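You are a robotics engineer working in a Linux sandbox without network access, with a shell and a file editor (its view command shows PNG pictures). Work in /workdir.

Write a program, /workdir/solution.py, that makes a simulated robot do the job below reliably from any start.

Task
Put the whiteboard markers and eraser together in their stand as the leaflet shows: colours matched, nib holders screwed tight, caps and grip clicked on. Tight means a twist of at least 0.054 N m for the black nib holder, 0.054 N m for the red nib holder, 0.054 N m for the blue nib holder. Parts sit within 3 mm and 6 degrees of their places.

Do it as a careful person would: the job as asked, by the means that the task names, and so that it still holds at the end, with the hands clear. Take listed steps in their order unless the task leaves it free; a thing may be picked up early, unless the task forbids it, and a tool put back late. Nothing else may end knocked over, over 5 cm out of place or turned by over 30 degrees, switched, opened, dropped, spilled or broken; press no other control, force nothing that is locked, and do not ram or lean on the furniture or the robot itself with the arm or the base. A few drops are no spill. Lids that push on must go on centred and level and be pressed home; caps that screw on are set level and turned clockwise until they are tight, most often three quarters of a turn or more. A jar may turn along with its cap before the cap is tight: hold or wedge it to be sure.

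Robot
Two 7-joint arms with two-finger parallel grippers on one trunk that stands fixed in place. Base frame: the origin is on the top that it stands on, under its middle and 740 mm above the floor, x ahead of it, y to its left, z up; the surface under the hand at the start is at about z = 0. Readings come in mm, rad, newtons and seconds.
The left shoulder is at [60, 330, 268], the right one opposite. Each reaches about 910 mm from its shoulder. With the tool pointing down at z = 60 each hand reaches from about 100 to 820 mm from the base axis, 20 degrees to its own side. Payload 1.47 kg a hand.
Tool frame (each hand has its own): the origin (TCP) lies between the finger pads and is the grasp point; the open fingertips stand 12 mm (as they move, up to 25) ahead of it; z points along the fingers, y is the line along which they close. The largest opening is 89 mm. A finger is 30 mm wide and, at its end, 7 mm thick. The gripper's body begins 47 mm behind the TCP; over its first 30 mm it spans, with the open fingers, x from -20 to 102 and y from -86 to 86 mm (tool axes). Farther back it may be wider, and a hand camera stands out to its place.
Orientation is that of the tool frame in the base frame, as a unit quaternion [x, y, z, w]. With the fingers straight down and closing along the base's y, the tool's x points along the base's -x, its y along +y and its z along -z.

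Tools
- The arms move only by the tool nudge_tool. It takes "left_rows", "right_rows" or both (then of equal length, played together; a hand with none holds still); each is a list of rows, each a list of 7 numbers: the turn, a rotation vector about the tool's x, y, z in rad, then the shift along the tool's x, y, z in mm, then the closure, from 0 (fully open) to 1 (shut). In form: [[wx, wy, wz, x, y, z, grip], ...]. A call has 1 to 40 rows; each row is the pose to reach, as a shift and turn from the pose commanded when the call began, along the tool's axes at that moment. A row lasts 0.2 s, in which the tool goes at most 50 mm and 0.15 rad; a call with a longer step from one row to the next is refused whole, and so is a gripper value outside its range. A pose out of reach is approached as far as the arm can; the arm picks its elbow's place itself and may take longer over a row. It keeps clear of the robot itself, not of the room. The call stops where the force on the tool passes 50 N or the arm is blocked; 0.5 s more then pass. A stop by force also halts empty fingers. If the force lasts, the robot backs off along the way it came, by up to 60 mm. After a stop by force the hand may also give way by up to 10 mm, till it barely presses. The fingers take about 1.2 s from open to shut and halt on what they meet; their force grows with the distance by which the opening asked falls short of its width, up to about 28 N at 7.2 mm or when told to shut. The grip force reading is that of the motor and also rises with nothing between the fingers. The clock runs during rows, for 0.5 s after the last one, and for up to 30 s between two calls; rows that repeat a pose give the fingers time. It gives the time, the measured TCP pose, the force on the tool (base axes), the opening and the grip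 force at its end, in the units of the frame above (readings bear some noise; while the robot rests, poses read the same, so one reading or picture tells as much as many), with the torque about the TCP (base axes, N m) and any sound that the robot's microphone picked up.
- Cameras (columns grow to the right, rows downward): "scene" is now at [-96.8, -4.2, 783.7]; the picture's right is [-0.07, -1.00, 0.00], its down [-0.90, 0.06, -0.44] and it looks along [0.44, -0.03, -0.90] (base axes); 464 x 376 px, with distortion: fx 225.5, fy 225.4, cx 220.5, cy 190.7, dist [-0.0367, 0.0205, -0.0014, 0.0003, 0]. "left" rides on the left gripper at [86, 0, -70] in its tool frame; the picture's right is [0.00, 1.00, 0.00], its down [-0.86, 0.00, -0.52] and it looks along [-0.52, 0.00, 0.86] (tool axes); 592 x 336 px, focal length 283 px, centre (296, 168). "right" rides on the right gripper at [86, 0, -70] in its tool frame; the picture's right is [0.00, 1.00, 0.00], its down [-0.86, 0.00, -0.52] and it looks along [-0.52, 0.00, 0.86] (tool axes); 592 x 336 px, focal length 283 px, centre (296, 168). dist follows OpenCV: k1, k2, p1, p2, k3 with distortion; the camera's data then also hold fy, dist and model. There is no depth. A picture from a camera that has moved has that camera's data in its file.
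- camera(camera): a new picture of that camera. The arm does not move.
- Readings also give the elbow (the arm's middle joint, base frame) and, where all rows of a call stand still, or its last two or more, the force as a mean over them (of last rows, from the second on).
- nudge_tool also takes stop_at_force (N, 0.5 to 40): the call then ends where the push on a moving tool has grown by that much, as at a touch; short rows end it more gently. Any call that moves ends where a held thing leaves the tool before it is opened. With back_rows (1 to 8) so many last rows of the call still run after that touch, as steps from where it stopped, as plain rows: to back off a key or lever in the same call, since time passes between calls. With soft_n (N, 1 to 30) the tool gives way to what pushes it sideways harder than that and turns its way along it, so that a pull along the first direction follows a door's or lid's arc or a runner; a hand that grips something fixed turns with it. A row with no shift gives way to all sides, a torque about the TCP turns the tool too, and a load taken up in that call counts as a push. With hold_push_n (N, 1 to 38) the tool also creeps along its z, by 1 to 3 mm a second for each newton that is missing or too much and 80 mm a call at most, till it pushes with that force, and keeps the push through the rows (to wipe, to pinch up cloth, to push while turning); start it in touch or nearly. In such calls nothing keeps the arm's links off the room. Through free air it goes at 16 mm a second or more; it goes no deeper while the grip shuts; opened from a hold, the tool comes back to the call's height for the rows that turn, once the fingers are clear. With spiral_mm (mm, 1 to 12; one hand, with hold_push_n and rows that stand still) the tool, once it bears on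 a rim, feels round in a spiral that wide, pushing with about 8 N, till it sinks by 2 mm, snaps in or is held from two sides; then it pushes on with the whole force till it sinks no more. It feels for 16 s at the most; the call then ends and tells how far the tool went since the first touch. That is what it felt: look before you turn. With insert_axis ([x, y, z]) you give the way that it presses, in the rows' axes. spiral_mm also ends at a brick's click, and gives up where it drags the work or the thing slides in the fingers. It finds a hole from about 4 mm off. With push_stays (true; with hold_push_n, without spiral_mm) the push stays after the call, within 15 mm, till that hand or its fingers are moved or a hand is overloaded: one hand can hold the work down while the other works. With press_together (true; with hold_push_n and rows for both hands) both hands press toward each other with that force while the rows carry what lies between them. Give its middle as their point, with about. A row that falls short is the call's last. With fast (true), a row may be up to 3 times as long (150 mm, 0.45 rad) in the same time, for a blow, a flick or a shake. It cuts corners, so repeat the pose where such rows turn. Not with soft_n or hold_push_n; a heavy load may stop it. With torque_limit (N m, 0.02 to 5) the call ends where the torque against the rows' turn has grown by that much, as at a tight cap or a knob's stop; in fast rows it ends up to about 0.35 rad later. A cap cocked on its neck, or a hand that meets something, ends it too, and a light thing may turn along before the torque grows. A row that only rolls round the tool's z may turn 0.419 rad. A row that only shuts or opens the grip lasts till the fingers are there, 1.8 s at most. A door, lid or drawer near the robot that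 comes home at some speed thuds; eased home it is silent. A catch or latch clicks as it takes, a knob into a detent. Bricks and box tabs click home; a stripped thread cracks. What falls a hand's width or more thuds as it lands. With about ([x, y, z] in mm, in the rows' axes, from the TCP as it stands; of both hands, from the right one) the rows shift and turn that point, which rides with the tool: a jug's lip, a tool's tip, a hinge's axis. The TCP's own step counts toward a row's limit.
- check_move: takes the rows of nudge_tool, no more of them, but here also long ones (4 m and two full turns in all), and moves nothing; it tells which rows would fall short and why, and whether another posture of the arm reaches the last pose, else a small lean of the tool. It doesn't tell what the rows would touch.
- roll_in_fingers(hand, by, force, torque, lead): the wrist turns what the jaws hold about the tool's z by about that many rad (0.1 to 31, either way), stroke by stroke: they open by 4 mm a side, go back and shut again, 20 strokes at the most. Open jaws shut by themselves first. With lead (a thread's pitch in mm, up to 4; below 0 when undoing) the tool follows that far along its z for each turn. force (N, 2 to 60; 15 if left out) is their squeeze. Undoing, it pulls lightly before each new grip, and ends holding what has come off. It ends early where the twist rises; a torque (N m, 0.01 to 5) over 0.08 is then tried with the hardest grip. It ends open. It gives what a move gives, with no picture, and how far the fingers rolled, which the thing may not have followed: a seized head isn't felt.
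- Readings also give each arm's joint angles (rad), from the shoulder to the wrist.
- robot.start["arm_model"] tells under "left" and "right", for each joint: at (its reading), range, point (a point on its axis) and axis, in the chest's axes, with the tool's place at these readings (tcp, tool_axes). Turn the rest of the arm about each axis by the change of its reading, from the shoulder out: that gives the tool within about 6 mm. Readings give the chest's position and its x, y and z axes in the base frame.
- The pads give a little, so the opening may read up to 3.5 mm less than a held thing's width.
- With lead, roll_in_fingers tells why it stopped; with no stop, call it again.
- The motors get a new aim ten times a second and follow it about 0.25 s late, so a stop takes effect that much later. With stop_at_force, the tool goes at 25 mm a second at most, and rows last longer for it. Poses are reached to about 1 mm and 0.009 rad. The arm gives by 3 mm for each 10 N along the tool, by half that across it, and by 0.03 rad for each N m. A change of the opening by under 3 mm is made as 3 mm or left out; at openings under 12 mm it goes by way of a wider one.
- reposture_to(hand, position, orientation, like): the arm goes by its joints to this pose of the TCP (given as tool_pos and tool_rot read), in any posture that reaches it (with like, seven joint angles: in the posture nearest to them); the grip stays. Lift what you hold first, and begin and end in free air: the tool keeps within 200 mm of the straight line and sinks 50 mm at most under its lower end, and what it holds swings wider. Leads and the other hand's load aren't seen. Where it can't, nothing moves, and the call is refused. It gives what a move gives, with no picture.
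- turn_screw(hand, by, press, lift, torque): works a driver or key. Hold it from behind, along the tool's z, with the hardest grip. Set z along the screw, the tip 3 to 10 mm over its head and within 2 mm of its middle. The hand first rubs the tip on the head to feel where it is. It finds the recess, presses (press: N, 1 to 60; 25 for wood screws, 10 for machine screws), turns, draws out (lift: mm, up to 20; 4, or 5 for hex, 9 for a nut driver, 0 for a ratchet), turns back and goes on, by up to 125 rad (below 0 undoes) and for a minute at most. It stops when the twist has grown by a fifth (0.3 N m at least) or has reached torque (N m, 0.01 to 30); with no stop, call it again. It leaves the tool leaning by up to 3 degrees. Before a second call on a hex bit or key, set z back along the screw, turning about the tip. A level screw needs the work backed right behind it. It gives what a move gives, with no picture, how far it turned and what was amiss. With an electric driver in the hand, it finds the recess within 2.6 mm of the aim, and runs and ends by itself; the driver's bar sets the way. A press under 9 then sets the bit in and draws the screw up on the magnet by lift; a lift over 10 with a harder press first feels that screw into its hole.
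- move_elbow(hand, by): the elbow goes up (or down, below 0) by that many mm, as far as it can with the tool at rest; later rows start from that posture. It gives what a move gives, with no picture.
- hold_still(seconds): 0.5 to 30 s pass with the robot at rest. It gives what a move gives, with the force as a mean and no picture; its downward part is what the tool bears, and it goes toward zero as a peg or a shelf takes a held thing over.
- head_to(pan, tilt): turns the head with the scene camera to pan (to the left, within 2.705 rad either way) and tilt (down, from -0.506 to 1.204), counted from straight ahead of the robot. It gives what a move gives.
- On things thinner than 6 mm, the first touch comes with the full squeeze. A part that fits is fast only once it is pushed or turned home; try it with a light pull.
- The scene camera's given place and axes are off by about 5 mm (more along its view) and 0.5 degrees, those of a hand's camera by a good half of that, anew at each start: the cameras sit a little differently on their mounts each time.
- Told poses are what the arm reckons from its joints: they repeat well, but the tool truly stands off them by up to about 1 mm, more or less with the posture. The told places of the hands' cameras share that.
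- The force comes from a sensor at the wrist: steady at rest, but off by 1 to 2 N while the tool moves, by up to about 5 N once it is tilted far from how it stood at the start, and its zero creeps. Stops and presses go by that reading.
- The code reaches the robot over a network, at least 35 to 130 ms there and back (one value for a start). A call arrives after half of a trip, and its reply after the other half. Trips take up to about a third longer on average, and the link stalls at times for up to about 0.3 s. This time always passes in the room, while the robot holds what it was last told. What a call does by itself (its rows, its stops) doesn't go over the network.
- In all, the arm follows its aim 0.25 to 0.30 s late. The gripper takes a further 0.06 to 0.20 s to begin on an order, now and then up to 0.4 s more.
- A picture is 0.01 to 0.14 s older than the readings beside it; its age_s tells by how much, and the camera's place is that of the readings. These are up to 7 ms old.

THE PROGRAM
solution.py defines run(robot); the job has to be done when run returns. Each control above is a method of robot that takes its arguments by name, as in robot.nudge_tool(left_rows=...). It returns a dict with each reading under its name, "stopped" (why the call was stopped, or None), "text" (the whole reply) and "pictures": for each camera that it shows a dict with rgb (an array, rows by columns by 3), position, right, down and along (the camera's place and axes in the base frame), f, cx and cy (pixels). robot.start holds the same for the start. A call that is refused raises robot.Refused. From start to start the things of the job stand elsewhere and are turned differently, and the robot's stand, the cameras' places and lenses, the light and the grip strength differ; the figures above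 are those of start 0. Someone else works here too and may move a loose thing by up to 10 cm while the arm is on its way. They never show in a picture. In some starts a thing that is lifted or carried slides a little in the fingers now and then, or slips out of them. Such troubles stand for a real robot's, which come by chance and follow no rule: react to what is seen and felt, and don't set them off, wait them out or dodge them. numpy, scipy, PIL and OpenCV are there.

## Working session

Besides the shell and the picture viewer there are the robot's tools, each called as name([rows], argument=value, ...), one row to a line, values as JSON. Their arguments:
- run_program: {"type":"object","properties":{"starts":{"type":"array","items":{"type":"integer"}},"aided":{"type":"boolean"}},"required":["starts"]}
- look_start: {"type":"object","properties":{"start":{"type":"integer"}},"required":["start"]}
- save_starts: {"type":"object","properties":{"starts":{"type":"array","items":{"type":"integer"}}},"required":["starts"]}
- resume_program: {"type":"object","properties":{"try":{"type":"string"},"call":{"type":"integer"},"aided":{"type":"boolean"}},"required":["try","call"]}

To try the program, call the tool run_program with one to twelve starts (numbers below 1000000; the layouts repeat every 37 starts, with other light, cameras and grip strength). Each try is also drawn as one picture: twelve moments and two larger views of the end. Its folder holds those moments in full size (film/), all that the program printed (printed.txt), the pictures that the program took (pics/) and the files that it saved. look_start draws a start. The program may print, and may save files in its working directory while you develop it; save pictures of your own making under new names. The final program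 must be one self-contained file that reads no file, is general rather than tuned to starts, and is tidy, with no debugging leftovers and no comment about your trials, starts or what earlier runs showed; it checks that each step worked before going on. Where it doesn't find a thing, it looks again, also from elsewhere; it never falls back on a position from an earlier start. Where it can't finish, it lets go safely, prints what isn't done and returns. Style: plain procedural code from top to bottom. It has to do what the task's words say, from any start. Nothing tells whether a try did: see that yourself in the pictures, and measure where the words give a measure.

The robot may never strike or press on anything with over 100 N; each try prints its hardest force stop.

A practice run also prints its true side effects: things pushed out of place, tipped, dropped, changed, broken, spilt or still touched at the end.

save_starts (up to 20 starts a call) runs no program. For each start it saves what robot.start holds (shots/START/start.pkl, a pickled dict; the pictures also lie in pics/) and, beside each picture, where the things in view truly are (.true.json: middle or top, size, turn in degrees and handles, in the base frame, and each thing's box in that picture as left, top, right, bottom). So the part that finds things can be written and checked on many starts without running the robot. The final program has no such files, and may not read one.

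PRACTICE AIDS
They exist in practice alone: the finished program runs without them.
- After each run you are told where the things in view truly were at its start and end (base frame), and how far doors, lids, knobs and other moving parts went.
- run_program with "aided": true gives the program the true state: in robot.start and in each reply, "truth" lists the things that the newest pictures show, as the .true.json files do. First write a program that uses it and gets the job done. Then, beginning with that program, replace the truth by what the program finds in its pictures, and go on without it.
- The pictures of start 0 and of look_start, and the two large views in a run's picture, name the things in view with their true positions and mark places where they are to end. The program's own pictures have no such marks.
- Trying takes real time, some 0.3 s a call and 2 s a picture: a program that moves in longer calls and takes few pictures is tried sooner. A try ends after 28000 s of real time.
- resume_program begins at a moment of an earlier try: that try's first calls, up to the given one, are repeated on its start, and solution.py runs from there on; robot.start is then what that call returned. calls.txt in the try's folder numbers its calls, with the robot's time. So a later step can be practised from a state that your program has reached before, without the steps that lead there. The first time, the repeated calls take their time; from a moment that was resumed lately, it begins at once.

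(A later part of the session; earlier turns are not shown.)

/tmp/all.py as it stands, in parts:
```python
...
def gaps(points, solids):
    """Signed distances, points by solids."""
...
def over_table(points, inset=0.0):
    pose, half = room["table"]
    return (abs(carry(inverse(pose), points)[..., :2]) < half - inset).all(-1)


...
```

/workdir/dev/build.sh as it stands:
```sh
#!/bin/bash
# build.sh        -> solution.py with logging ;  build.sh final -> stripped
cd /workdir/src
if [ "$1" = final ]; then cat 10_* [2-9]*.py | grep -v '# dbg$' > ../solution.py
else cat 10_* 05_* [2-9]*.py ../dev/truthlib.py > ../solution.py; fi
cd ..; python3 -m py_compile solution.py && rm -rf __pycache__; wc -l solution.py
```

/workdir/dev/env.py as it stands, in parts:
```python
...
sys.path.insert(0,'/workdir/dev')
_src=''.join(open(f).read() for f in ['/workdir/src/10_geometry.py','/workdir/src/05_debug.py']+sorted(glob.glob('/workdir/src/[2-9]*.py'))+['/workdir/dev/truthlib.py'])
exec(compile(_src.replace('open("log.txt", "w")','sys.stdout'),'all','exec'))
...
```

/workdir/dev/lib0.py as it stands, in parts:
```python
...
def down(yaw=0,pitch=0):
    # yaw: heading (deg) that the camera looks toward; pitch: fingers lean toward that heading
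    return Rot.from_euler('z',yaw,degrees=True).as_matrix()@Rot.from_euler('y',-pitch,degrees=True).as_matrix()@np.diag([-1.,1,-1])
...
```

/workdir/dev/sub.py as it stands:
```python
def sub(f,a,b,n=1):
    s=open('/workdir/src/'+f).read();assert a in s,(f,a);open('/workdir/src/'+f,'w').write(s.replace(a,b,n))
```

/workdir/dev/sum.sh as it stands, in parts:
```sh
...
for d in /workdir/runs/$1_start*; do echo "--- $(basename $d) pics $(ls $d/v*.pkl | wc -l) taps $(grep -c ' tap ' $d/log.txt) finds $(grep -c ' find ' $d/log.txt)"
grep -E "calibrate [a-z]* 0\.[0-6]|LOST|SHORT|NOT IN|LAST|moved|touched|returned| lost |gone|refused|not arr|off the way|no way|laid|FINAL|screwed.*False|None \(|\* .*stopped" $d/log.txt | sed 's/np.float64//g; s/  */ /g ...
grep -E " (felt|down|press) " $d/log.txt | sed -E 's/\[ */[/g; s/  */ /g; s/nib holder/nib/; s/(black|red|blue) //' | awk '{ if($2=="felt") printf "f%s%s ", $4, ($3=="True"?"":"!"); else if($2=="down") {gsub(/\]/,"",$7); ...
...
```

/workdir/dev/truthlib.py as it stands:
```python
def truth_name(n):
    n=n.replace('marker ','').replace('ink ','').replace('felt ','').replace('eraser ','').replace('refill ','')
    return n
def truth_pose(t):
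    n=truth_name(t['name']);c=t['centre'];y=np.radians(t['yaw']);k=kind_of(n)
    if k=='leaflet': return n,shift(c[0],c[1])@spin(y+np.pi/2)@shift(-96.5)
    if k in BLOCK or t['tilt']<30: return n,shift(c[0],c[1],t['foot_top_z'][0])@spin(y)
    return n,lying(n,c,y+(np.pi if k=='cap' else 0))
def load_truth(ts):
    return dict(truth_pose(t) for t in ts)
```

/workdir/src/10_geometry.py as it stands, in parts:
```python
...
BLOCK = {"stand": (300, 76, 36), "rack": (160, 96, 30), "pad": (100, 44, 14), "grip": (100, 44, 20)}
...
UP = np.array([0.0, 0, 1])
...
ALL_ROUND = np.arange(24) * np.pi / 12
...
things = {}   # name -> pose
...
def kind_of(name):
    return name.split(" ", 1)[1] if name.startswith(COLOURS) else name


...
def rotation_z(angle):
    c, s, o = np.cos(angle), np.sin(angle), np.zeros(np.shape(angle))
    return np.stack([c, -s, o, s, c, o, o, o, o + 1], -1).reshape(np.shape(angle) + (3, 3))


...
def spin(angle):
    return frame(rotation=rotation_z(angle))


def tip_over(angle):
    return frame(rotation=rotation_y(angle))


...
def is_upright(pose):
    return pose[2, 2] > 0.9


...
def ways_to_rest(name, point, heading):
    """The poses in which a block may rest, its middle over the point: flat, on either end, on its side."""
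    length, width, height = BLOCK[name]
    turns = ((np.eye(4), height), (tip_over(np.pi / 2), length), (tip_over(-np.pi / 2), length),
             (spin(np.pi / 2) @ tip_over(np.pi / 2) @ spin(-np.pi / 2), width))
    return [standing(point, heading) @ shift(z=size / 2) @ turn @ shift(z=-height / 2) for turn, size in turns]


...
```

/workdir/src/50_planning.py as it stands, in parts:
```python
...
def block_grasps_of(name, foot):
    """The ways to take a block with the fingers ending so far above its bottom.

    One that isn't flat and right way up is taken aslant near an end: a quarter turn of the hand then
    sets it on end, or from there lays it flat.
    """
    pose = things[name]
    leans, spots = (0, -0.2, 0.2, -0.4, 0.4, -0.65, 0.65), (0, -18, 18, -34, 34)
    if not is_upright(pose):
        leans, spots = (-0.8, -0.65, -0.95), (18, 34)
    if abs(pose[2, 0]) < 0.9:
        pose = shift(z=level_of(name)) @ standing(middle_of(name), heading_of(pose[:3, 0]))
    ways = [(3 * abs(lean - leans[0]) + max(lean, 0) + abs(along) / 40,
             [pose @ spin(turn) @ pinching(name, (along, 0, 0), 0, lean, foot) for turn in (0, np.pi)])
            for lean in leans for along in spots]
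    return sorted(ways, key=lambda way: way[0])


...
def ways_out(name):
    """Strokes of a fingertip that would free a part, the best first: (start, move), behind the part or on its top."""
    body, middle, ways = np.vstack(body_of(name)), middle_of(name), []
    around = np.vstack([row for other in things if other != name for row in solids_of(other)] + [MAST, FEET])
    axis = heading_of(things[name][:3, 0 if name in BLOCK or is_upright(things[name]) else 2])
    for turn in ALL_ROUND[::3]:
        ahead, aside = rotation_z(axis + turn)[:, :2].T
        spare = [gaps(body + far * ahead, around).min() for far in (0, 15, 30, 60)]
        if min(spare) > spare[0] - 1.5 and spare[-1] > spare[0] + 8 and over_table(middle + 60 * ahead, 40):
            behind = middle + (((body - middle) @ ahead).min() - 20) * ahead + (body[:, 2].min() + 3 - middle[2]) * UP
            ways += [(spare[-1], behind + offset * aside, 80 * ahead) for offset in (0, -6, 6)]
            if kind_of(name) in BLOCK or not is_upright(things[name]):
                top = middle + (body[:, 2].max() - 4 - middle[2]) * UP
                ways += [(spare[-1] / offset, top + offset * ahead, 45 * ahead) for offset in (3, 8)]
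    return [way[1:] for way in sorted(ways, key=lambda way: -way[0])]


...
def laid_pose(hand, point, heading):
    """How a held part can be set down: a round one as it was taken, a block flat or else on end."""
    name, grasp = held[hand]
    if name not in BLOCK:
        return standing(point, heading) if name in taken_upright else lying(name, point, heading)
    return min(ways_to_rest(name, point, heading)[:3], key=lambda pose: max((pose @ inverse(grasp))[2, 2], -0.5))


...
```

```bash
cd /workdir; grep -n "picture 2[6-9]\|pic.* 2[6-9] " runs/048_start371/log.txt | head; sed -n '/DROP grip/,$p' runs/048_start371/log.txt | cut -c1-150 | grep -v "calibrate\|stand \[" | sed -n 1,70p
```

```text
160: 266.3 picture 26 right
166: 290.4 picture 27 left
172: 297.1 picture 28 left
179: 301.3 picture 29 left
 160.7 DROP grip 0 [ 158.95 -145.46   98.83]
 162.1 find 1 grip spot [ 225. -100.   10.] doubt 1708
 164.7 picture 19 left
 164.7    hollow grip 0.88 -0.73
 164.7    noted grip ? r 297 oriented [-0. -0. -1.]
 164.7       TRUE []
 164.7 plan grip None (0.0, np.float64(0.65), np.float64(0.12))
 173.3 picture 20 left
 173.3    follow rack [0.36 1.19] 0.5 sup 0.72 agr 1.00 sight 0.08 r 447 steep 0.24
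 173.3    hollow blue cap 0.74 -0.71
 173.3    noted blue cap ? r 183 oriented 
 173.3 moved blue cap [   9.02 -250.13   10.5 ] [  11.27 -216.44   10.5 ]
 173.3 plan grip None (0.3, np.float64(0.84), np.float64(0.84))
 177.0 picture 21 left
 177.0    follow rack [0.93 1.49] 0.6 sup 0.76 agr 1.00 sight 0.07 r 448 steep 0.24
 177.0    hollow blue cap 0.84 0.71
 177.0    noted blue cap ? r 183 oriented 
 184.3 gripped blue cap left 20.8 [ 0.39 -0.11 -0.5 ] [-0.1  0.1  0.4]
 191.6 picture 22 left
 191.6    bare 0.000 21353.0
 200.1 laid blue cap [305.5  -20.66  10.5 ]
 200.1 plan grip None (0.0, np.float64(0.49), np.float64(0.29))
 207.2 picture 23 left
 207.2    noted red nib holder ? r 251  
 207.2    noted red cap ? r 182 oriented 
 215.5 gripped red cap left 20.4 [ 0.11 -0.39  0.3 ] [ 0.  -0.9  1.6]
 223.5 picture 24 left
 223.5    hollow blue cap 0.52 0.51
 223.5    noted blue cap ? r 200 oriented 
 223.5       TRUE []
 223.5    bare 0.008 17478.0
 232.4 laid red cap [248.04  36.55  10.5 ]
 232.4 plan grip None (0.0, np.float64(0.52), np.float64(0.36))
 249.4 picture 25 right
 249.4    noted red nib holder ? r 192  
 249.4    hollow black cap 1.11 0.85
 249.4    noted black cap ? r 170 oriented 
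 257.4 gripped red nib holder right 20.4 [ 0.02 -0.33  0.25] [0.  0.6 0.4]
 266.3 picture 26 right
 266.3    follow rack [5.04 1.99] -2.1 sup 0.17 agr 0.70 sight 0.63 r 502 steep 0.16
 266.3    bare 0.000 21767.0
 274.7 laid red nib holder [ 307.25 -113.     14.79]
 274.7 plan grip None (0.0, np.float64(0.36), np.float64(0.69))
 290.4 picture 27 left
 290.4    noted black nib holder ? r 172  
 290.4 moved black nib holder [177.32 -38.5   14.79] [167.84 -38.82  -0.  ]
 290.4 plan grip None (0.0, np.float64(0.57), np.float64(0.57))
 290.4 find 1 grip spot [  50. -150.   10.] doubt 1710
 297.1 picture 28 left
 297.1    hollow grip 1.07 -0.98
 297.1    noted grip ? r 267 oriented [-0. -0. -1.]
 297.1       TRUE []
 297.1 plan grip None (0.0, np.float64(0.57), np.float64(0.57))
 297.1 find 1 grip spot [  50. -150.   10.] doubt 1710
 301.3 picture 29 left
 301.3    hollow grip 0.95 -0.98
 301.3    noted grip ? r 267 oriented [-0. -0. -1.]
 301.3       TRUE []
 301.3 plan grip None (0.0, np.float64(0.57), np.float64(0.57))
 301.3 find 1 grip spot [  50. -150.   10.] doubt 1710
 304.1 picture 30 left
 304.1    hollow grip 1.02 -0.97
 304.1    noted grip ? r 267 oriented [-0. -0. -1.]
 304.1       TRUE []
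 304.1 plan grip None (0.0, np.float64(0.57), np.float64(0.57))
 304.1 find 1 grip spot [  50. -150.   10.] doubt 1710
 306.9 picture 31 left
 306.9    hollow grip 1.03 -0.97
 306.9    noted grip ? r 267 oriented [-0. -0. -1.]
 306.9       TRUE []
```

```bash
cd /workdir; cat src/45_recognition.py
```

```text
# ------------------------------------------------------------------------------------ recognition

def lose_track(name, keep_in_rack=False):
    trust.pop(name, None)
    if name in things:
        last_seen[name] = things.pop(name)[:3, 3]
    if name in seated:
        seated.remove(name)
    if name in racked and not keep_in_rack:
        racked.remove(name)


def range_of(view, points):
    return np.linalg.norm(points - view["pose"][:3, 3], axis=-1)


def beside(view, names):
    """The pixels that show neither these things, nor the robot, nor what it holds."""
    pieces = [piece for name in names if name in things for piece in body_of(name)]
    pieces += [piece for hand, (name, grasp) in held.items() for piece in body_of(name, tool_of(hand) @ grasp)]
    return view["seen"] * (1 - covered(view, pieces, 3))


def well_seen(view, cells):
    """Whether a small part on each of these spots of the table would have been found."""
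    seen = beside(view, ["stand", "rack", "leaflet"] + seated + racked)
    around = [sample(seen, project(view, cells + offset)[None])[0] > 0.9 for offset in box((-12, 12), (-12, 12), [0])]
    return np.all(around, 0) & (range_of(view, cells) < FAR)


def is_bare(view, point):
    """Whether a picture shows nothing but wood round a spot of the table."""
    around = covered(view, [rings([(0, 55)], *point[:2])]) * beside(view, [])
    note("   bare", "%.3f" % ((around * (view["maps"]["wood"] < 0.2)).sum() / (around.sum() + 1)), around.sum())  # dbg
    return (around * (view["maps"]["wood"] < 0.2)).sum() <= 0.06 * around.sum()


def place_holder(name, pose):
    """Note where the stand or the rack is, and with it all that stands in it."""
    things[name] = pose
    for part in seated if name == "stand" else []:
        things[part] = seat_of(part) if part in done else waiting_pose_of(part)
    for part in racked if name == "rack" else []:
        things[part] = slot_of(part)


def template_of(name):
    """Points by which the stand or the rack is told from all else: colour, x, y, z, weight."""
    top = BLOCK[name][2]
    if name == "stand":
        template = [(hue, x + dx, LABEL_ROW, top, 2) for hue, (x, _) in SOCKETS.items() for dx in (-8, 0, 8)]
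        template += [("light", x, y, top, 0.7) for x in (-143, -91, -33, 25, 143) for y in (-30, 0, 30)]
        return template + [("wood", x, y, top, 0.4) for x in (-120, -40, 40, 120) for y in (-75, 75)]
    template = []
    for part, (x, y) in slots.items():
        if part not in racked:
            template += [("dark", x, y, top, 1)] + [("wood", x + dx, y, top, 0.25) for dx in (-20, 20)]
        elif kind_of(part) == "barrel":
            template += [("any", x, y, z, 0.6) for z in (55, 75, 90)] + [("wood", x + dx, y, 90, 0.5) for dx in (-26, 26)]
        else:
            template += [("light", x, y, 90, 2)] + [("wood", x + dx, y, 90, 0.5) for dx in (-20, 20)]
    return template


def match_holder(view, name, pose):
    """Fit the stand or the rack to a picture: its pose, how well its edges and its colours agree, the share in sight."""
    seen = beside(view, seated + (racked if name == "stand" else []))
    shapes = [shape_of(name)]
    if name == "stand":  # its sides may be lit as brightly as its top
        shapes.append([("plain", body_of(name, np.eye(4)))] + shapes[0][1:])
    fits = [fit(view, shape, pose, pose, (10, 10, 0, 0, 0, 0.1), seen, (12, 8, 5, 3, 2, 2)) for shape in shapes]
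    pose, support, sight = max(fits, key=lambda found: found[1])
    template = template_of(name)
    pixels = project(view, carry(pose, [point[1:4] for point in template]))[None]
    weights = sample(seen, pixels)[0] * [point[4] for point in template]
    evidence = [sample(view["maps"][point[0]], pixels)[0, i] for i, point in enumerate(template)]
    return pose, support, (weights @ evidence + 1) / (weights.sum() + 1), sight


def steepness(view, point):
    return (view["pose"][2, 3] - point[2]) / range_of(view, point)


def follow_holder(view, name):
    """Bring the place of the stand or the rack up to date, or give it up where the picture tells against it."""
    believed, top = things[name], carry(things[name], (0, 0, BLOCK[name][2]))
    pose, support, agreement, sight = match_holder(view, name, believed)
    change = (inverse(believed) @ pose)[:2, 3]  # dbg
    if sight > 0.05: note("   follow", name, change, "%.1f" % np.degrees(turn_between(believed, pose)[2]), "sup %.2f agr %.2f sight %.2f r %.0f steep %.2f" % (support, agreement, sight, range_of(view, top), steepness(view, top)))  # dbg
    if sight < 0.2 or range_of(view, top) > FAR or steepness(view, top) < 0.3:
        return
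    if support > 0.55 and agreement > 0.7:
        if range_of(view, top) < NEAR or distance(pose, believed) > 8:
            place_holder(name, pose)
    elif sight > 0.3 and (support < 0.3 or agreement < 0.6):
        note("lost", name)  # dbg
        for part in [name] + (racked if name == "rack" else []):
            lose_track(part, keep_in_rack=True)


def leaflet_foot():
    return carry(things["leaflet"], box([0], np.linspace(-1, 1, 5) * LEAFLET_WIDTH / 2, [0]))


def follow_leaflet(view):
    """Bring the leaflet's place up to date where a picture shows a good part of its edge from near by."""
    believed = things["leaflet"]
    if range_of(view, leaflet_foot()).min() < NEAR:
        seen = beside(view, [name for name in things if name != "leaflet"])
        pose, support, sight = fit(view, shape_of("leaflet"), believed, believed, (6, 6, 0, 0, 0, 0.02), seen, (12, 8, 5, 3, 2))
        if support > 0.6 and sight > 0.08:
            things["leaflet"] = pose


def find_holders(views):
    """Search the pictures for the stand and the rack, as far as they are missing."""
    for name in missing_holders():
        masked = [dict(view, seen=beside(view, ["leaflet", "stand"])) for view in views]
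        score, rough = search(masked, template_of(name), 4, np.radians(np.arange(0, 360, 3)))
        matches = [match_holder(view, name, rough) for view in masked if score > 0.35]
        matches = [match for match in matches if match[1] > 0.55 and match[2] > 0.75 and match[3] > 0.45]
        note("search", name, "%.2f" % score, rough[:2, 3], [np.round(match[1:], 2) for match in matches])  # dbg
        if matches:
            place_holder(name, max(matches, key=lambda match: match[1] * match[3])[0])


def missing_holders():
    return [name for name in ("stand", "rack") if name not in things and (name == "stand" or racked)]


def sort_rack(view):
    """Tell which part stands in which slot: of a row, the red one looks reddest and the blue one bluest."""
    for part in racked:
        shaft = rings([(z, thickness_of(part) / 2 - 1) for z in ((68, 84) if kind_of(part) == "barrel" else (45, 80))])
        top = [carry(things[part], rings(WHITE_END))] if kind_of(part) == "cartridge" else []
        mine = covered(view, [carry(things[part], shaft)]) * (1 - covered(view, top, 2))
        mine *= beside(view, [other for other in racked if other != part])
        tints[slots[part]] = tints.get(slots[part], 1.0) + (view["rgb"] * mine[..., None]).sum((0, 1))
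    for kind in RACK_ROWS:
        parts = [part for part in racked if kind_of(part) == kind]
        places = [slots[part] for part in parts]
        likeness = [[np.log(tints[place]) @ TINT[colour_of(part)] for place in places] for part in parts]
        if parts:
            slots.update((parts[i], places[j]) for i, j in zip(*linear_sum_assignment(likeness, maximize=True)))
    place_holder("rack", things["rack"])


def top_of(name):
    return body_of(name)[0][1::2]


def table_sight(view):
    """The pixels that show the table; near its edge, the wood tells just how far it goes."""
    pixels = np.stack(np.meshgrid(*map(np.arange, view["seen"].shape[::-1])), -1)
    spots, spanned = on_level(view, pixels, 10), np.zeros(view["seen"].shape, np.uint8)
    wood = pixels[(view["maps"]["wood"] > 0.7) & over_table(spots, -10)]
    if len(wood):
        cv2.fillConvexPoly(spanned, cv2.convexHull(wood.astype(np.int32)), 1)
    return spanned | over_table(spots, 25)


def free_sight(view):
    """The pixels in which a loose part may show: the table, the stand's and the rack's bare tops, colour on their sides."""
    seen = beside(view, ["stand", "rack"]) * table_sight(view)
    for name in ("stand", "rack"):
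        if name in things:
            marks = [carry(things[name], piece) for _, pieces in shape_of(name)[name == "stand":] for piece in pieces]
            marks += [carry(things[name], rings([(BLOCK[name][2], SOCKET_RADIUS)], *spot)) for spot in SOCKETS.values() if name == "stand"]
            faces = np.maximum(covered(view, [top_of(name)]), covered(view, body_of(name), 3) * view["vivid"])
            seen = np.maximum(seen, faces * (1 - covered(view, marks, 3)))
    if "leaflet" in things:
        margin = LEAFLET_MARGIN * (range_of(view, leaflet_foot()).min() < NEAR)
        printed = np.maximum(body_of("leaflet", np.eye(4))[0], (margin, -np.inf, 0))
        seen *= 1 - covered(view, [carry(things["leaflet"], printed)], 3)
    on_pad = view["vivid"] * beside(view, [name for name in seated + racked if name != "pad"])
    return seen * np.maximum(beside(view, seated + racked), on_pad)


def patch_of(view, name, pose):
    return covered(view, [carry(pose, piece) for piece in shape_of(name)[0][1]])


def overlap(patch, blob, seen):
    """How well a patch and a blob agree; the blob's half-sure pixels may lie inside the patch or outside."""
    return (patch * np.minimum(2 * blob, 1)).sum() / ((patch * seen).sum() + ((1 - patch) * ramp(blob, 0.5, 1)).sum() + 1)


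def level_at(point):
    """The height of what a loose part would rest on at a spot."""
    for name in ["pad"] * ("pad" in seated) + ["stand", "rack"]:
        if name in things and (abs(carry(inverse(things[name]), point)[:2]) < np.array(BLOCK[name][:2]) / 2 - 2).all():
            return ENTRANCE["grip"] if name == "pad" else BLOCK[name][2]
    return 0.0


def centre_of(mask):
    moments = cv2.moments(mask)
    return np.array([moments["m10"], moments["m01"]]) / max(moments["m00"], 1e-6)


def pale(view):
    return view["maps"]["plain"] * (1 - view["maps"]["dark"])


def paleness(view, patch):
    return (patch * pale(view)).sum() / (patch.sum() + 1)


def has_band(view, pose):
    """Whether a picture shows the white label of a barrel at the pose."""
    return paleness(view, covered(view, [carry(pose, rings([(z, 8) for z in BAND]))])) > 0.35


def explain(view, seen, blob, name):
    """The resting pose in which a part looks most like a blob, and how like: (score, pose)."""
    pixel = centre_of(blob)
    level = level_at(on_level(view, pixel, BLOCK["stand"][2] + 6))
    point = on_level(view, pixel, level + 10)
    if not 0.3 < blob.sum() / (patch_of(view, name, shift(z=level) @ lying(name, point, 0)).sum() + 1) < 3:
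        return 0, None
    guesses = []
    headings = ALL_ROUND[:12] if kind_of(name) in ("cap", "pad", "grip") else ALL_ROUND
    poses = [lying(name, point, heading) for heading in headings] + [standing(point)]
    if name in BLOCK and name in let_go_at:
        poses += [pose for heading in headings for pose in ways_to_rest(name, point, heading)[2:]]
    for pose in poses:
        aim = on_level(view, pixel, level + middle_of(name, pose)[2])
        pose = shift(*(aim - middle_of(name, pose))) @ pose
        for _ in range(2):
            pose = shift(*(aim - on_level(view, centre_of(patch_of(view, name, pose) * seen), aim[2]))) @ pose
        guesses.append((overlap(patch_of(view, name, pose), blob, seen), pose))
    found = [(0, None)]
    guesses = [guess for guess in guesses if guess[0] > 0.5 and (kind_of(name) != "barrel" or has_band(view, guess[1]))]
    for _, pose in sorted(guesses, key=lambda guess: -guess[0])[:4]:
        pose, support, sight = fit_on_table(view, shape_of(name), pose, middle_of(name, pose), seen, (4, 3, 2, 2))
        found.append((overlap(patch_of(view, name, pose), blob, seen) * (0.5 + 0.5 * support) * (sight > 0.7), pose))
    return max(found, key=lambda guess: guess[0])


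def sightings(view, seen, names):
    """Those loose parts, all of one colour, that a picture shows: name -> (pose, how well it is seen)."""
    if not names:
        return {}
    kernel, colour = np.ones((3, 3), np.uint8), view["maps"][colour_of(names[0])] * seen
    colour = cv2.morphologyEx(cv2.morphologyEx(colour, cv2.MORPH_OPEN, kernel), cv2.MORPH_CLOSE, kernel) * seen
    count, labels, boxes, centres = cv2.connectedComponentsWithStats((colour > 0.35).astype(np.uint8))
    blobs = []
    for label in np.flatnonzero(boxes[1:, 4] > 40) + 1:
        point, blob = on_level(view, centres[label], 10), np.pad(labels == label, 3).astype(np.uint8)
        rim = cv2.dilate(blob, kernel, iterations=2) - blob
        whole = np.pad(seen, 3)[rim > 0].mean()
        worth = ramp(whole, 0.5, 0.9) * min(NEAR / range_of(view, point), 1) * ramp(steepness(view, point), 0.1, 0.45)
        better_known = any(np.linalg.norm(middle_of(name) - point) < 30 and trust.get(name, 0) > worth
                           for name in names if name in things)
        if whole > 0.55 and range_of(view, point) < FAR + 40 and not better_known:
            blobs.append((colour * cv2.dilate(blob, kernel)[3:-3, 3:-3], worth))
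    if not blobs:
        return {}
    options = [[explain(view, seen, blob, name) for blob, _ in blobs] for name in names]
    least = 0.7 if kind_of(names[0]) in BLOCK else 0.58
    merits = np.array([[max(score - least, 0) for score, _ in row] for row in options])
    SCORES[0] = {names[i]: (merits[i, j] + least, merits[:, j] + least, blobs[j][1]) for i, j in zip(*linear_sum_assignment(merits, maximize=True))}  # dbg
    pairs = zip(*linear_sum_assignment(merits, maximize=True))
    return {names[i]: (options[i][j][1], blobs[j][1] * ramp(options[i][j][0], 0.45, 0.82)) for i, j in pairs if merits[i, j] > 0}


def end_for_end(name, pose):
    """The pose of a part that is turned over on its place, its lower end where the upper one was."""
    return pose @ shift(z=length_of(name)) @ tip_over(np.pi) @ spin(np.pi)


def is_gone(view, seen, name, found):
    """Whether a picture shows the place of a loose part bare, or another part there."""
    patch, middle = patch_of(view, name, things[name]), middle_of(name)
    for other, (pose, worth) in found.items():
        clash = 35 if kind_of(other) == "barrel" else 14 * (worth >= trust.get(name, 0))
        if other != name and np.linalg.norm(middle_of(other, pose) - middle) < clash:
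            return True
    around = covered(view, body_of(name), 6)
    in_sight = (around * seen).sum() > 0.92 * around.sum() and around[1:-1, 1:-1].sum() == around.sum() > 100
    return in_sight and range_of(view, middle) < FAR and (view["maps"][colour_of(name)] * around).sum() < 0.25 * patch.sum()


def taken_by(view, found):
    return covered(view, [piece for name, (pose, _) in found.items() for piece in body_of(name, pose)], 2)


def note_on_end(view, name):
    """A long part may stand on end right below where it left the fingers; tells whether a picture shows it there."""
    pose = shift(z=level_at(let_go_at[name])) @ standing(let_go_at[name])
    seen = beside(view, in_front_of(view, middle_of(name, pose)))
    pose, support, sight = fit_on_table(view, shape_of(name), pose, middle_of(name, pose), seen, (12, 8, 5, 3, 2, 2))
    ON_END[0] = support, sight, 0, is_shown(view, name, pose), pose  # dbg
    if support < 0.24 or sight < 0.6 or not is_shown(view, name, pose):
        return False
    things[name], trust[name], let_go_at[name] = pose, 1, middle_of(name, pose)
    note("   on end", name, OFF(name))  # dbg
    return True


def note_on_stand(view):
    """The pad may have dropped on the stand, from whose grey only its boss tells it."""
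    plane = things["stand"] @ shift(*TRAY, BLOCK["stand"][2] + length_of("pad") + 1)
    if range_of(view, plane[:3, 3]) < NEAR and steepness(view, plane[:3, 3]) > 0.5:
        poses = [plane @ spin(heading) for heading in np.arange(0, np.pi, 0.05)]
        marks = np.array([joint_marks(view, "pad", pose, 65) for pose in poses])
        turn, x, y = np.unravel_index(marks.argmax(), marks.shape)
        if marks.max() > 0.15:
            things["pad"], trust["pad"] = poses[turn] @ shift(x - 65, y - 65, -length_of("pad") - 1), 1
            note("   on stand", "%.2f" % marks.max(), OFF("pad"))  # dbg


def note_parts(view, focus):
    """Bring the places of the loose parts up to date."""
    free, busy = free_sight(view), seated + racked + in_hands()
    on_end = [name for name in slots if name in let_go_at and name not in busy and note_on_end(view, name)]
    free, busy = free * beside(view, on_end), busy + on_end
    if "pad" in let_go_at and "pad" not in busy and ("pad" not in things or level_of("pad") > 30):
        note_on_stand(view)
    tops = covered(view, [top_of(name) for name in ("stand", "rack") if name in things])
    for colour in ("plain", "green") + COLOURS[::-1]:
        names = [name for name in PARTS if colour_of(name) == colour and name not in busy]
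        seen = free * beside(view, ["stand", "leaflet"]) if colour == "plain" else free
        barrel = [name for name in names if kind_of(name) == "barrel"]
        found = sightings(view, seen, barrel)
        found.update(sightings(view, seen * (1 - taken_by(view, found)), [name for name in names if name not in barrel]))
        for name in names:
            open_to = seen * (1 - tops) if name in things and middle_of(name)[2] < 30 else seen
            if name in things and is_gone(view, open_to, name, found):
                note("gone", name, things[name][:3, 3])  # dbg
                lose_track(name)
            if name in found and found[name][1] >= trust.get(name, 0):
                pose, trust[name] = found[name]
                note_part(view, name, pose)
            elif name == focus and name in things:
                pose, support, sight = fit_on_table(view, shape_of(name), things[name], middle_of(name), open_to)
                note("   tracked", name, support, sight)  # dbg
                if support > (0.38 if name in slots else 0.55) and sight > 0.4:
                    note_part(view, name, pose)
                elif sight > 0.6:
                    lose_track(name)
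        free = free * (1 - taken_by(view, found))


def hollowness(view, name, facing):
    """Above 0 if the end of a cap or a block that faces the camera looks like its lower one, below 0 if like the upper."""
    if name in BLOCK:
        return joint_marks(view, name, facing @ shift(z=-BOSS * (name == "pad")), 3).max() * (-2 if name == "pad" else 2)
    bore, inner, outer = (covered(view, [carry(facing, rings([(0, radius)]))]) > 0 for radius in (5, 7.5, 9.5))
    if abs(facing[2, 2]) > 0.9 or (outer > inner).sum() <= 20 or not bore.any() or view["seen"][outer].mean() < 0.9:
        return 0
    within, rim = (np.median(view["rgb"].sum(2)[patch]) + 1e-3 for patch in (bore, outer > inner))
    return np.log(BORE_SHADE[colour_of(name)] * rim / within)


def note_part(view, name, pose):
    """Take a sighting for true; which way round a cap or a block lies is told by the clearest look at it."""
    reversible = kind_of(name) in ("cap", "pad", "grip")
    if name not in things or np.linalg.norm(middle_of(name, pose) - middle_of(name)) > 20:
        oriented.pop(name, None)
    elif reversible:
        alike = [turned @ spin(turn) for turned in (pose, end_for_end(name, pose)) for turn in (0, np.pi)[:1 + (name in BLOCK)]]
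        pose = max(alike, key=lambda turned: (turned * things[name])[:3, :3].sum(0) @ (name in BLOCK, 0, 1))
    things[name] = pose
    away = range_of(view, middle_of(name))
    end_on = (middle_of(name) - view["pose"][:3, 3]) @ pose[:3, 2] / away
    if reversible and abs(end_on) > 0.5 and away < NEAR:
        facing = pose if end_on > 0 else end_for_end(name, pose)
        sign = hollowness(view, name, facing)
        note("   hollow", name, "%.2f %.2f" % (sign, end_on))  # dbg
        if abs(sign) > max(oriented.get(name, 0), 0.15):
            things[name], oriented[name] = facing if sign > 0 else end_for_end(name, facing), abs(sign)
    note("   noted", name, OFF(name), "r %.0f" % away, "oriented" * (name in oriented), things[name][2, :3] if name in BLOCK else "")  # dbg


def in_front_of(view, point):
    """The parts in the stand and in the rack that may hide what stands at a point."""
    return [name for name in seated + racked if name in things and range_of(view, middle_of(name)) < range_of(view, point)
            and np.linalg.norm((middle_of(name) - point)[:2]) > 12]


def is_shown(view, name, pose):
    """Whether a picture shows the upper end of a part that stands at the pose; None if it can't tell."""
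    kind, middle = kind_of(name), middle_of(name, pose)
    if kind == "pad":
        mark = joint_marks(view, name, pose @ shift(z=length_of(name) + BOSS), 2).max()
        note("   shown", name, "%.2f" % mark)  # dbg
        return None if abs(mark) < 0.075 or range_of(view, middle) > NEAR else bool(mark > 0)
    low = length_of(name) - 18
    ends = [np.maximum(piece, (-99, -99, low)) * (0.8, 0.8, 1) for piece in body_of(name, np.eye(4)) if piece[:, 2].max() > low]
    patch = covered(view, [carry(pose, piece) for piece in ([rings(IN_MOUTH)] if kind == "cartridge" else ends)])
    alike = [other for other in seated + racked if other != name and colour_of(other) == colour_of(name)]
    seen = patch * beside(view, in_front_of(view, middle) + ([] if kind == "cartridge" else alike))
    if kind == "cap":  # its flat top may glare
        seen *= 1 - covered(view, [carry(pose, rings([(length_of(name), 10.5)]))], 1) * pale(view)
    if seen.sum() < max(0.4 * patch.sum(), 25) or range_of(view, middle) > NEAR or patch[1:-1, 1:-1].sum() < patch.sum():
        return None
    share = paleness(view, seen) if kind == "cartridge" else (seen * view["maps"][colour_of(name)]).sum() / seen.sum()
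    note("   shown", name, "%.2f" % share)  # dbg
    return None if 0.35 < share < 0.65 else bool(share > 0.5)


def note_returns(view):
    """A part that went missing over its slot or its seat may have dropped in there."""
    for name in [name for name in PARTS if name in last_seen and name not in [*things, *racked, *in_hands()]]:
        homes = [(racked, slot_of(name))] if name in slots and "rack" in things else []
        if RESTS_ON[name] in done + ["stand"] and name not in BLOCK:
            homes.append((seated, waiting_pose_of(name)))
        for company, pose in homes:
            if np.linalg.norm((last_seen[name] - pose[:3, 3])[:2]) < 40 and name not in things and is_shown(view, name, pose):
                note("returned", name, pose[:3, 3])  # dbg
                company.append(name)
                things[name] = pose


def take_stock(views, focus=None):
    """Bring what is known of the things up to date with the last of these pictures."""
    for name in [name for name in ("stand", "rack") if name in things and (name == "stand" or racked)]:
        follow_holder(views[-1], name)
    find_holders(views)
    if "leaflet" in things:
        follow_leaflet(views[-1])
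    if racked and "rack" in things:
        sort_rack(views[-1])
    if not missing_holders():
        note_returns(views[-1])
        note_parts(views[-1], focus)
```

```bash
cd /workdir; cp -r src /tmp/src_ctx11; python3 - <<'EOF'
exec(open('/workdir/dev/sub.py').read())
sub('10_geometry.py','''    """The poses in which a block may rest, its middle over the point: flat, on either end, on its side."""
    length, width, height = BLOCK[name]
    turns = ((np.eye(4), height), (tip_over(np.pi / 2), length), (tip_over(-np.pi / 2), length),
             (spin(np.pi / 2) @ tip_over(np.pi / 2) @ spin(-np.pi / 2), width))
''','''    """The poses in which a block may rest, its middle over the point: flat, on either end or side, upside down."""
    length, width, height = BLOCK[name]
    turns = [(np.eye(4), height)] + [(tip_over(angle), length) for angle in (np.pi / 2, -np.pi / 2)]
    turns += [(spin(angle) @ tip_over(np.pi / 2) @ spin(-angle), width) for angle in (np.pi / 2, -np.pi / 2)]
    turns += [(tip_over(np.pi), height)]
''')
sub('45_recognition.py','ways_to_rest(name, point, heading)[2:]]','ways_to_rest(name, point, heading)[2:4]]')
sub('50_planning.py','''    return min(ways_to_rest(name, point, heading)[:3], key''','''    return min(ways_to_rest(name, point, heading), key''')
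sub('50_planning.py','''a round one as it was taken, a block flat or else on end."""''','''a round one as it was taken, a block as near to right way up as may be."""''')
sub('50_planning.py','''        leans, spots = (-0.8, -0.65, -0.95), (18, 34)
''','''        leans, spots = (-0.8, -0.65, -0.95, 0, 0.3), (18, 34)
''')
sub('50_planning.py','''    for turn in ALL_ROUND[::3]:
        ahead, aside = rotation_z(axis + turn)[:, :2].T
        spare = [gaps(body + far * ahead, around).min() for far in (0, 15, 30, 60)]
        if min(spare) > spare[0] - 1.5 and spare[-1] > spare[0] + 8 and over_table(middle + 60 * ahead, 40):
            behind = middle + (((body - middle) @ ahead).min() - 20) * ahead + (body[:, 2].min() + 3 - middle[2]) * UP
            ways += [(spare[-1], behind + offset * aside, 80 * ahead) for offset in (0, -6, 6)]
            if kind_of(name) in BLOCK or not is_upright(things[name]):
                top = middle + (body[:, 2].max() - 4 - middle[2]) * UP
                ways += [(spare[-1] / offset, top + offset * ahead, 45 * ahead) for offset in (3, 8)]
''','''    travels = np.array([0, 15, 30, 45, 60, 90, 130])
    for turn in ALL_ROUND[::3]:
        ahead, aside = rotation_z(axis + turn)[:, :2].T
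        spare = np.array([gaps(body + far * ahead, around).min() for far in travels])
        passable = np.cumprod((spare > spare[0] - 1.5) & over_table(middle + travels[:, None] * ahead, 40))
        gains = (spare - spare[0]) * passable - np.maximum(travels - 60, 0)
        gain, far = gains.max(), travels[gains.argmax()]
        if gain > 6:
            behind = middle + (((body - middle) @ ahead).min() - 20) * ahead + (body[:, 2].min() + 3 - middle[2]) * UP
            ways += [(gain, behind + offset * aside, (far + 20) * ahead) for offset in (0, -6, 6)]
            if name in BLOCK or not is_upright(things[name]):
                top = middle + (body[:, 2].max() - 4 - middle[2]) * UP
                ways += [(gain / offset, top + offset * ahead, (far if name in BLOCK else 45) * ahead) for offset in (3, 8)]
''')
EOF
sed -i 's/np.maximum(travels - 60, 0)/np.maximum(travels - 60, 0) \/ 4/' src/50_planning.py
python3 dev/t_rake.py "[('048_start376/v022','grip'),('048_start371/v027','grip')]"
```

```text
048_start376/v022 grip [178. 240.   0.] [0. 0. 1.] 15 (np.float64(0.2), 'right', array([-0., 15.,  0.]), array([174., 247.,  43.])) move False 3s
048_start371/v027 grip [  66. -168.   20.] [-0. -0. -1.] 10 (np.float64(0.8), 'left', array([-24.,  26.,   0.]), array([ 109., -223.,   30.])) move True 2s
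```

View /workdir/view/a.png

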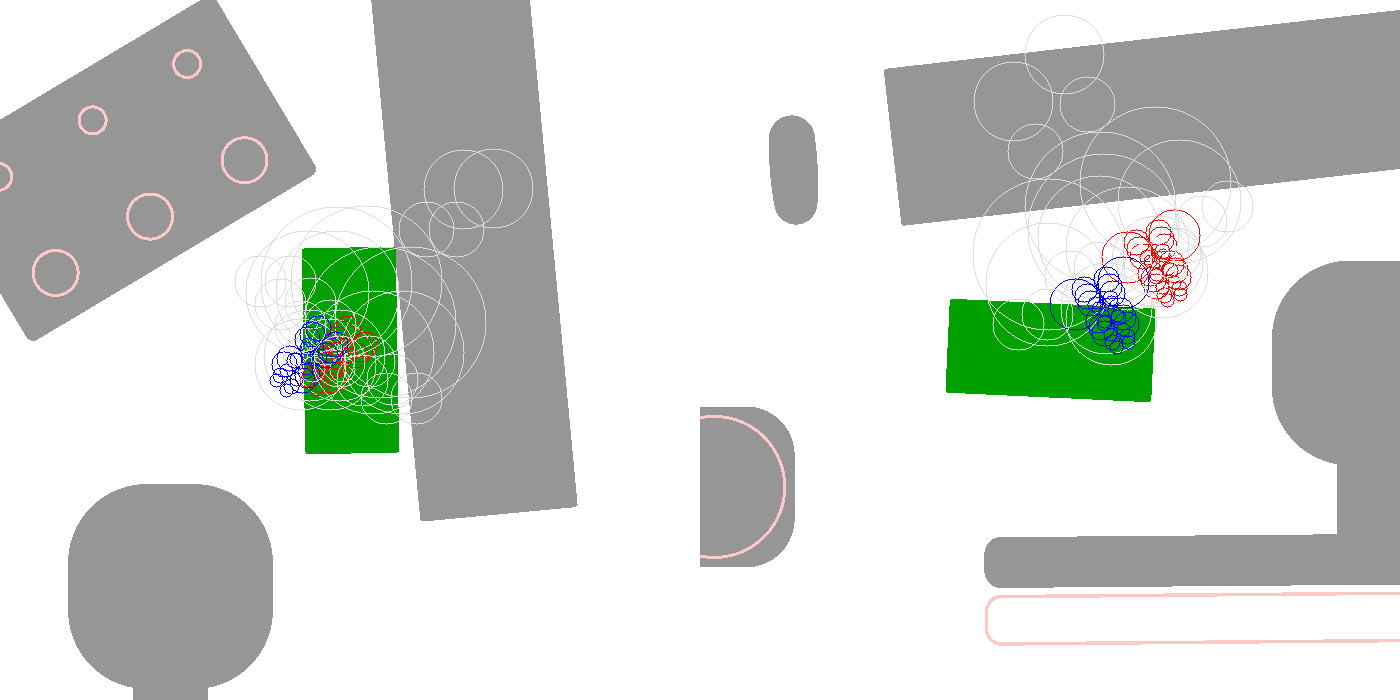

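```bash
cd /workdir; dev/build.sh; cat dev/exp_block2.py >> solution.py
```

```text
2292 solution.py
```

run_program(starts=[371,376], aided=true)

```text
start 371: the program ran to its end; ended at 591 s after 339 calls; force stops 0; side effects: none; picture: runs/049_start371/film.png
truly, at the start (base frame, mm): marker stand middle [186.0, -234.0, 18.0], turned 97.0 degrees; black marker barrel middle [183.0, -515.0, 48.0], turned 89.0 degrees; black ink cartridge middle [128.0, -459.0, 49.0], turned 89.0 degrees; red marker barrel middle [184.0, -460.0, 48.0], turned 89.0 degrees; red ink cartridge middle [126.0, -569.0, 49.0], turned 89.0 degrees; blue marker barrel middle [182.0, -570.0, 48.0], turned 89.0 degrees; blue ink cartridge middle [127.0, -514.0, 49.0], turned 89.0 degrees; felt pad middle [376.0, -12.0, 9.0], turned -101.0 degrees; black nib holder middle [158.0, -39.0, 9.0], turned -176.0 degrees; black marker cap middle [93.0, 80.0, 11.0], turned -17.0 degrees; red nib holder middle [79.0, -38.0, 9.0], turned 167.0 degrees; red marker cap middle [-35.0, -108.0, 11.0], turned -61.0 degrees; blue nib holder middle [350.0, 114.0, 9.0], turned -47.0 degrees; blue marker cap middle [11.0, -234.0, 11.0], turned 88.0 degrees; eraser grip middle [190.0, 88.0, 10.0], turned -58.0 degrees; refill rack middle [155.0, -515.0, 15.0], turned 89.0 degrees
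truly, at the end (base frame, mm): marker stand middle [186.0, -234.0, 18.0], turned 97.0 degrees; blue marker barrel middle [182.0, -570.0, 48.0], turned 89.0 degrees; felt pad middle [176.0, -146.0, 40.0], turned -83.0 degrees; black nib holder middle [158.0, -39.0, 9.0], turned -176.0 degrees; black marker cap middle [93.0, 80.0, 11.0], turned -17.0 degrees; red nib holder middle [79.0, -38.0, 9.0], turned 167.0 degrees; red marker cap middle [-35.0, -108.0, 11.0], turned -61.0 degrees; blue nib holder middle [350.0, 114.0, 9.0], turned -47.0 degrees; blue marker cap middle [11.0, -234.0, 11.0], turned 88.0 degrees; eraser grip middle [176.0, -146.0, 55.0], turned -84.0 degrees

start 376: the program ran to its end; ended at 569 s after 323 calls; force stops 0; side effects: none; picture: runs/049_start376/film.png
truly, at the start (base frame, mm): marker stand middle [248.0, 181.0, 18.0], turned -175.0 degrees; black marker barrel middle [250.0, 345.0, 48.0], turned -57.0 degrees; black ink cartridge middle [326.0, 329.0, 49.0], turned -57.0 degrees; red marker barrel middle [279.0, 299.0, 48.0], turned -57.0 degrees; blue ink cartridge middle [297.0, 375.0, 49.0], turned -57.0 degrees; felt pad middle [131.0, -97.0, 9.0], turned -11.0 degrees; black nib holder middle [114.0, -4.0, 9.0], turned -180.0 degrees; black marker cap middle [249.0, -22.0, 11.0], turned 72.0 degrees; red nib holder middle [252.0, -163.0, 9.0], turned -59.0 degrees; red marker cap middle [185.0, 22.0, 11.0], turned 22.0 degrees; blue nib holder middle [260.0, -310.0, 9.0], turned 162.0 degrees; blue marker cap middle [230.0, -241.0, 11.0], turned -90.0 degrees; eraser grip middle [472.0, -144.0, 10.0], turned -57.0 degrees; leaflet middle [569.0, 166.0, 133.0], turned -97.0 degrees; refill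 rack middle [273.0, 360.0, 15.0], turned -57.0 degrees
truly, at the end (base frame, mm): marker stand middle [248.0, 180.0, 18.0], turned -175.0 degrees; black marker barrel middle [250.0, 345.0, 48.0], turned -57.0 degrees; black ink cartridge middle [326.0, 329.0, 49.0], turned -57.0 degrees; red marker barrel middle [279.0, 299.0, 48.0], turned -57.0 degrees; red ink cartridge middle [267.0, 421.0, 49.0], turned -57.0 degrees; blue marker barrel middle [220.0, 391.0, 48.0], turned -57.0 degrees; blue ink cartridge middle [297.0, 375.0, 49.0], turned -57.0 degrees; felt pad middle [160.0, 172.0, 40.0], turned 5.0 degrees; black nib holder middle [114.0, -4.0, 9.0], turned -180.0 degrees; black marker cap middle [243.0, -258.0, 11.0], turned -125.0 degrees; red nib holder middle [252.0, -163.0, 9.0], turned -59.0 degrees; red marker cap middle [185.0, 22.0, 11.0], turned 22.0 degrees; blue nib holder middle [260.0, -310.0, 9.0], turned 162.0 degrees; blue marker cap middle [208.0, -241.0, 11.0], turned -179.0 degrees; eraser grip middle [160.0, 172.0, 55.0], turned 5.0 degrees
```

```bash
cd /workdir; for s in 371 376; do echo == $s; grep -E "DROP|RESULT|rake|laid|plan grip None|SHORT|LAST" runs/049_start$s/log.txt | sed 's/np.float64//g; s/  */ /g' | cut -c1-130; done
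```

```text
== 371
 92.0 DROP pad 0 [ 192.02 -158.4 90.23]
 121.9 laid pad [320. -10. 0.]
 148.1 RESULT pad True True [([175.0, -147.0, 40.0], -83.0, 0)] [ 175.31 -146.17 31. ]
 148.1 RESULT pad True True [([175.0, -147.0, 40.0], -83.0, 0)] [ 175.31 -146.17 31. ]
 148.1 RESULT pad True True [([175.0, -147.0, 40.0], -83.0, 0)] [ 175.31 -146.17 31. ]
 171.7 DROP grip 0 [ 159.22 -146.52 98.63]
 182.6 plan grip None (0.45, (0.32), (0.22))
 219.9 laid grip [380. -70. 20.]
 219.9 plan grip None (0.45, (0.72), (0.72))
 259.1 laid grip [329.22 -13.88 50. ]
 261.9 plan grip None (0.45, (0.2), (0.2))
 293.6 laid grip [320. -10. 0.]
 333.2 RESULT grip True True [([176.0, -147.0, 56.0], -84.0, 0)] [ 175.31 -146.17 45. ]
 354.9 laid grip [320. -10. 0.]
 371.5 DROP grip 1 [327.68 -12.24 160.87]
 407.6 RESULT grip True True [([175.0, -146.0, 56.0], -84.0, 0)] [ 175.42 -145.68 45. ]
 429.9 laid grip [320. -10. 0.]
 442.9 DROP grip 0 [ 194.26 -166.04 104.73]
 447.4 plan grip None (0.0, (0.21), (0.21))
 488.6 laid grip [314.62 -1.57 50. ]
 491.5 plan grip None (0.45, (0.22), (0.22))
 521.5 laid grip [320. -10. 0.]
 561.4 RESULT grip True True [([176.0, -147.0, 56.0], -83.0, 0)] [ 176.82 -146.92 45. ]
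== 376
 49.3 DROP pad 0 [165.41 184.15 116.73]
 96.0 laid pad [320. 50. 0.]
 148.1 RESULT pad True True [([160.0, 172.0, 40.0], 6.0, 0)] [158.78 168.21 31. ]
 148.1 RESULT pad True True [([160.0, 172.0, 40.0], 6.0, 0)] [158.78 168.21 31. ]
 148.1 RESULT pad True True [([160.0, 172.0, 40.0], 6.0, 0)] [158.78 168.21 31. ]
 173.2 DROP grip 0 [156.98 185.12 100.73]
 195.7 plan grip None (0.0, (0.82), (0.17))
 235.3 laid grip [320. 50. 20.]
 235.3 plan grip None (0.45, (0.73), (0.73))
 266.1 laid grip [371.79 -64.29 50. ]
 269.3 plan grip None (0.45, (0.23), (0.23))
 302.8 laid grip [320. 50. -0.]
 355.6 RESULT grip True True [([160.0, 172.0, 56.0], -175.0, 0)] [158.95 168.39 45. ]
 400.5 DROP grip 1 [305.9 47.5 204.34]
 438.0 RESULT grip True True [([161.0, 172.0, 56.0], -175.0, 0)] [159.3 171.74 45. ]
 462.2 laid grip [320. -10. 0.]
 478.8 DROP grip 1 [332.19 -11.54 183.29]
 536.1 RESULT grip True True [([160.0, 171.0, 56.0], 6.0, 0)] [159.45 168.79 45. ]
```

```bash
cd /workdir; grep -E "picture|follow stand|calibrate" runs/049_start376/log.txt | sed 's/np.float64//g; s/  */ /g' | cut -c1-110 | awk '/picture/{p=$3" "$4; next} {print p, $0}' | head -60
```

```text
  0.0 calibrate left 0.95 [-5.36 -3.31 1.74]
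  0.0 calibrate right 0.95 [0.31 1.12 6.23]
2 right  12.5 follow stand [-1.95 -1.62] 0.0 sup 1.00 agr 1.00 sight 0.92 r 395 steep 0.91
3 right  16.5 follow stand [-1.73 -0.52] 0.0 sup 0.99 agr 1.00 sight 0.75 r 308 steep 0.97
4 right  21.1 follow stand [0.17 1.85] 0.1 sup 0.97 agr 1.00 sight 0.30 r 542 steep 0.67
6 right  33.9 follow stand [-0.09 -1.61] -0.5 sup 0.96 agr 0.71 sight 0.06 r 360 steep 0.39
7 right  58.3 follow stand [0.82 1.7 ] 0.1 sup 0.99 agr 1.00 sight 0.66 r 249 steep 0.78
8 right  65.4 follow stand [-1.33 -0.73] -0.3 sup 0.98 agr 0.98 sight 0.36 r 208 steep 0.94
9 right  71.7 follow stand [0.17 0.18] 0.2 sup 1.00 agr 1.00 sight 0.24 r 173 steep 1.00
10 right  86.0 follow stand [2.08 2.31] 0.2 sup 0.95 agr 1.00 sight 0.38 r 270 steep 0.50
11 right  98.0 follow stand [-0.17 -0.23] -0.1 sup 0.96 agr 0.98 sight 0.53 r 270 steep 0.52
12 right  112.4 follow stand [-1.62 -2.19] 0.1 sup 0.99 agr 1.00 sight 0.11 r 124 steep 1.00
13 right  148.1 follow stand [-1.76 -1.96] 0.0 sup 1.00 agr 1.00 sight 0.16 r 161 steep 1.00
14 right  148.1 follow stand [-1.74 -1.96] -0.0 sup 1.00 agr 1.00 sight 0.16 r 161 steep 1.00
15 right  148.1 follow stand [-1.73 -1.96] -0.0 sup 1.00 agr 1.00 sight 0.16 r 161 steep 1.00
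16 right  148.1 follow stand [-1.74 -1.97] -0.0 sup 1.00 agr 1.00 sight 0.16 r 161 steep 1.00
18 right  185.9 follow stand [ 0.29 -3.21] -0.1 sup 0.99 agr 0.98 sight 0.46 r 372 steep 0.52
19 right  195.7 follow stand [-2.58 -4.18] 0.0 sup 0.98 agr 1.00 sight 0.76 r 189 steep 0.74
20 right  199.0 follow stand [1.56 1.23] -0.0 sup 0.91 agr 1.00 sight 0.58 r 179 steep 0.76
22 right  239.7 follow stand [ 0.29 -0.64] 0.0 sup 0.98 agr 1.00 sight 0.65 r 245 steep 0.73
25 right  277.6 follow stand [0.36 6.75] 0.4 sup 0.62 agr 0.50 sight 0.57 r 420 steep 0.25
26 right  293.3 follow stand [0.29 2.25] -0.1 sup 0.99 agr 1.00 sight 0.18 r 222 steep 0.81
27 right  305.6 follow stand [0.55 3.29] 0.0 sup 0.96 agr 0.97 sight 0.52 r 269 steep 0.51
28 right  321.4 follow stand [-1.48 -1.89] 0.1 sup 1.00 agr 1.00 sight 0.10 r 136 steep 1.00
29 right  355.6 follow stand [-1.7 -1.55] -0.1 sup 1.00 agr 1.00 sight 0.17 r 173 steep 1.00
30 right  358.9 follow stand [-1.82 -1.77] -0.1 sup 1.00 agr 1.00 sight 0.18 r 183 steep 1.00
31 right  379.2 follow stand [-0.46 -2.86] -0.2 sup 0.98 agr 1.00 sight 0.54 r 206 steep 0.95
32 right  385.4 follow stand [-0.86 1.65] 0.3 sup 0.96 agr 1.00 sight 0.25 r 221 steep 0.63
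33 right  405.8 follow stand [0.44 1.14] 0.1 sup 0.97 agr 1.00 sight 0.80 r 331 steep 0.59
35 right  426.0 follow stand [ 0.06 -1.74] -0.1 sup 0.90 agr 0.92 sight 0.36 r 220 steep 0.61
36 right  438.0 follow stand [ 0.58 -0.22] -0.1 sup 0.89 agr 0.97 sight 0.96 r 246 steep 0.70
37 right  440.9 follow stand [-0.05 -0.04] 0.0 sup 0.87 agr 0.97 sight 0.97 r 253 steep 0.72
40 right  484.5 follow stand [-0.23 3.83] 0.4 sup 0.97 agr 1.00 sight 0.61 r 381 steep 0.51
41 right  488.0 follow stand [0.18 2.73] 0.2 sup 0.96 agr 1.00 sight 0.34 r 272 steep 0.51
42 right  501.5 follow stand [-0.82 -1.19] 0.0 sup 1.00 agr 0.95 sight 0.12 r 136 steep 1.00
43 right  536.1 follow stand [-0.99 -1.25] -0.2 sup 1.00 agr 1.00 sight 0.17 r 173 steep 1.00
44 right  540.6 follow stand [-1.18 -1.3 ] -0.2 sup 1.00 agr 1.00 sight 0.15 r 175 steep 1.00
```

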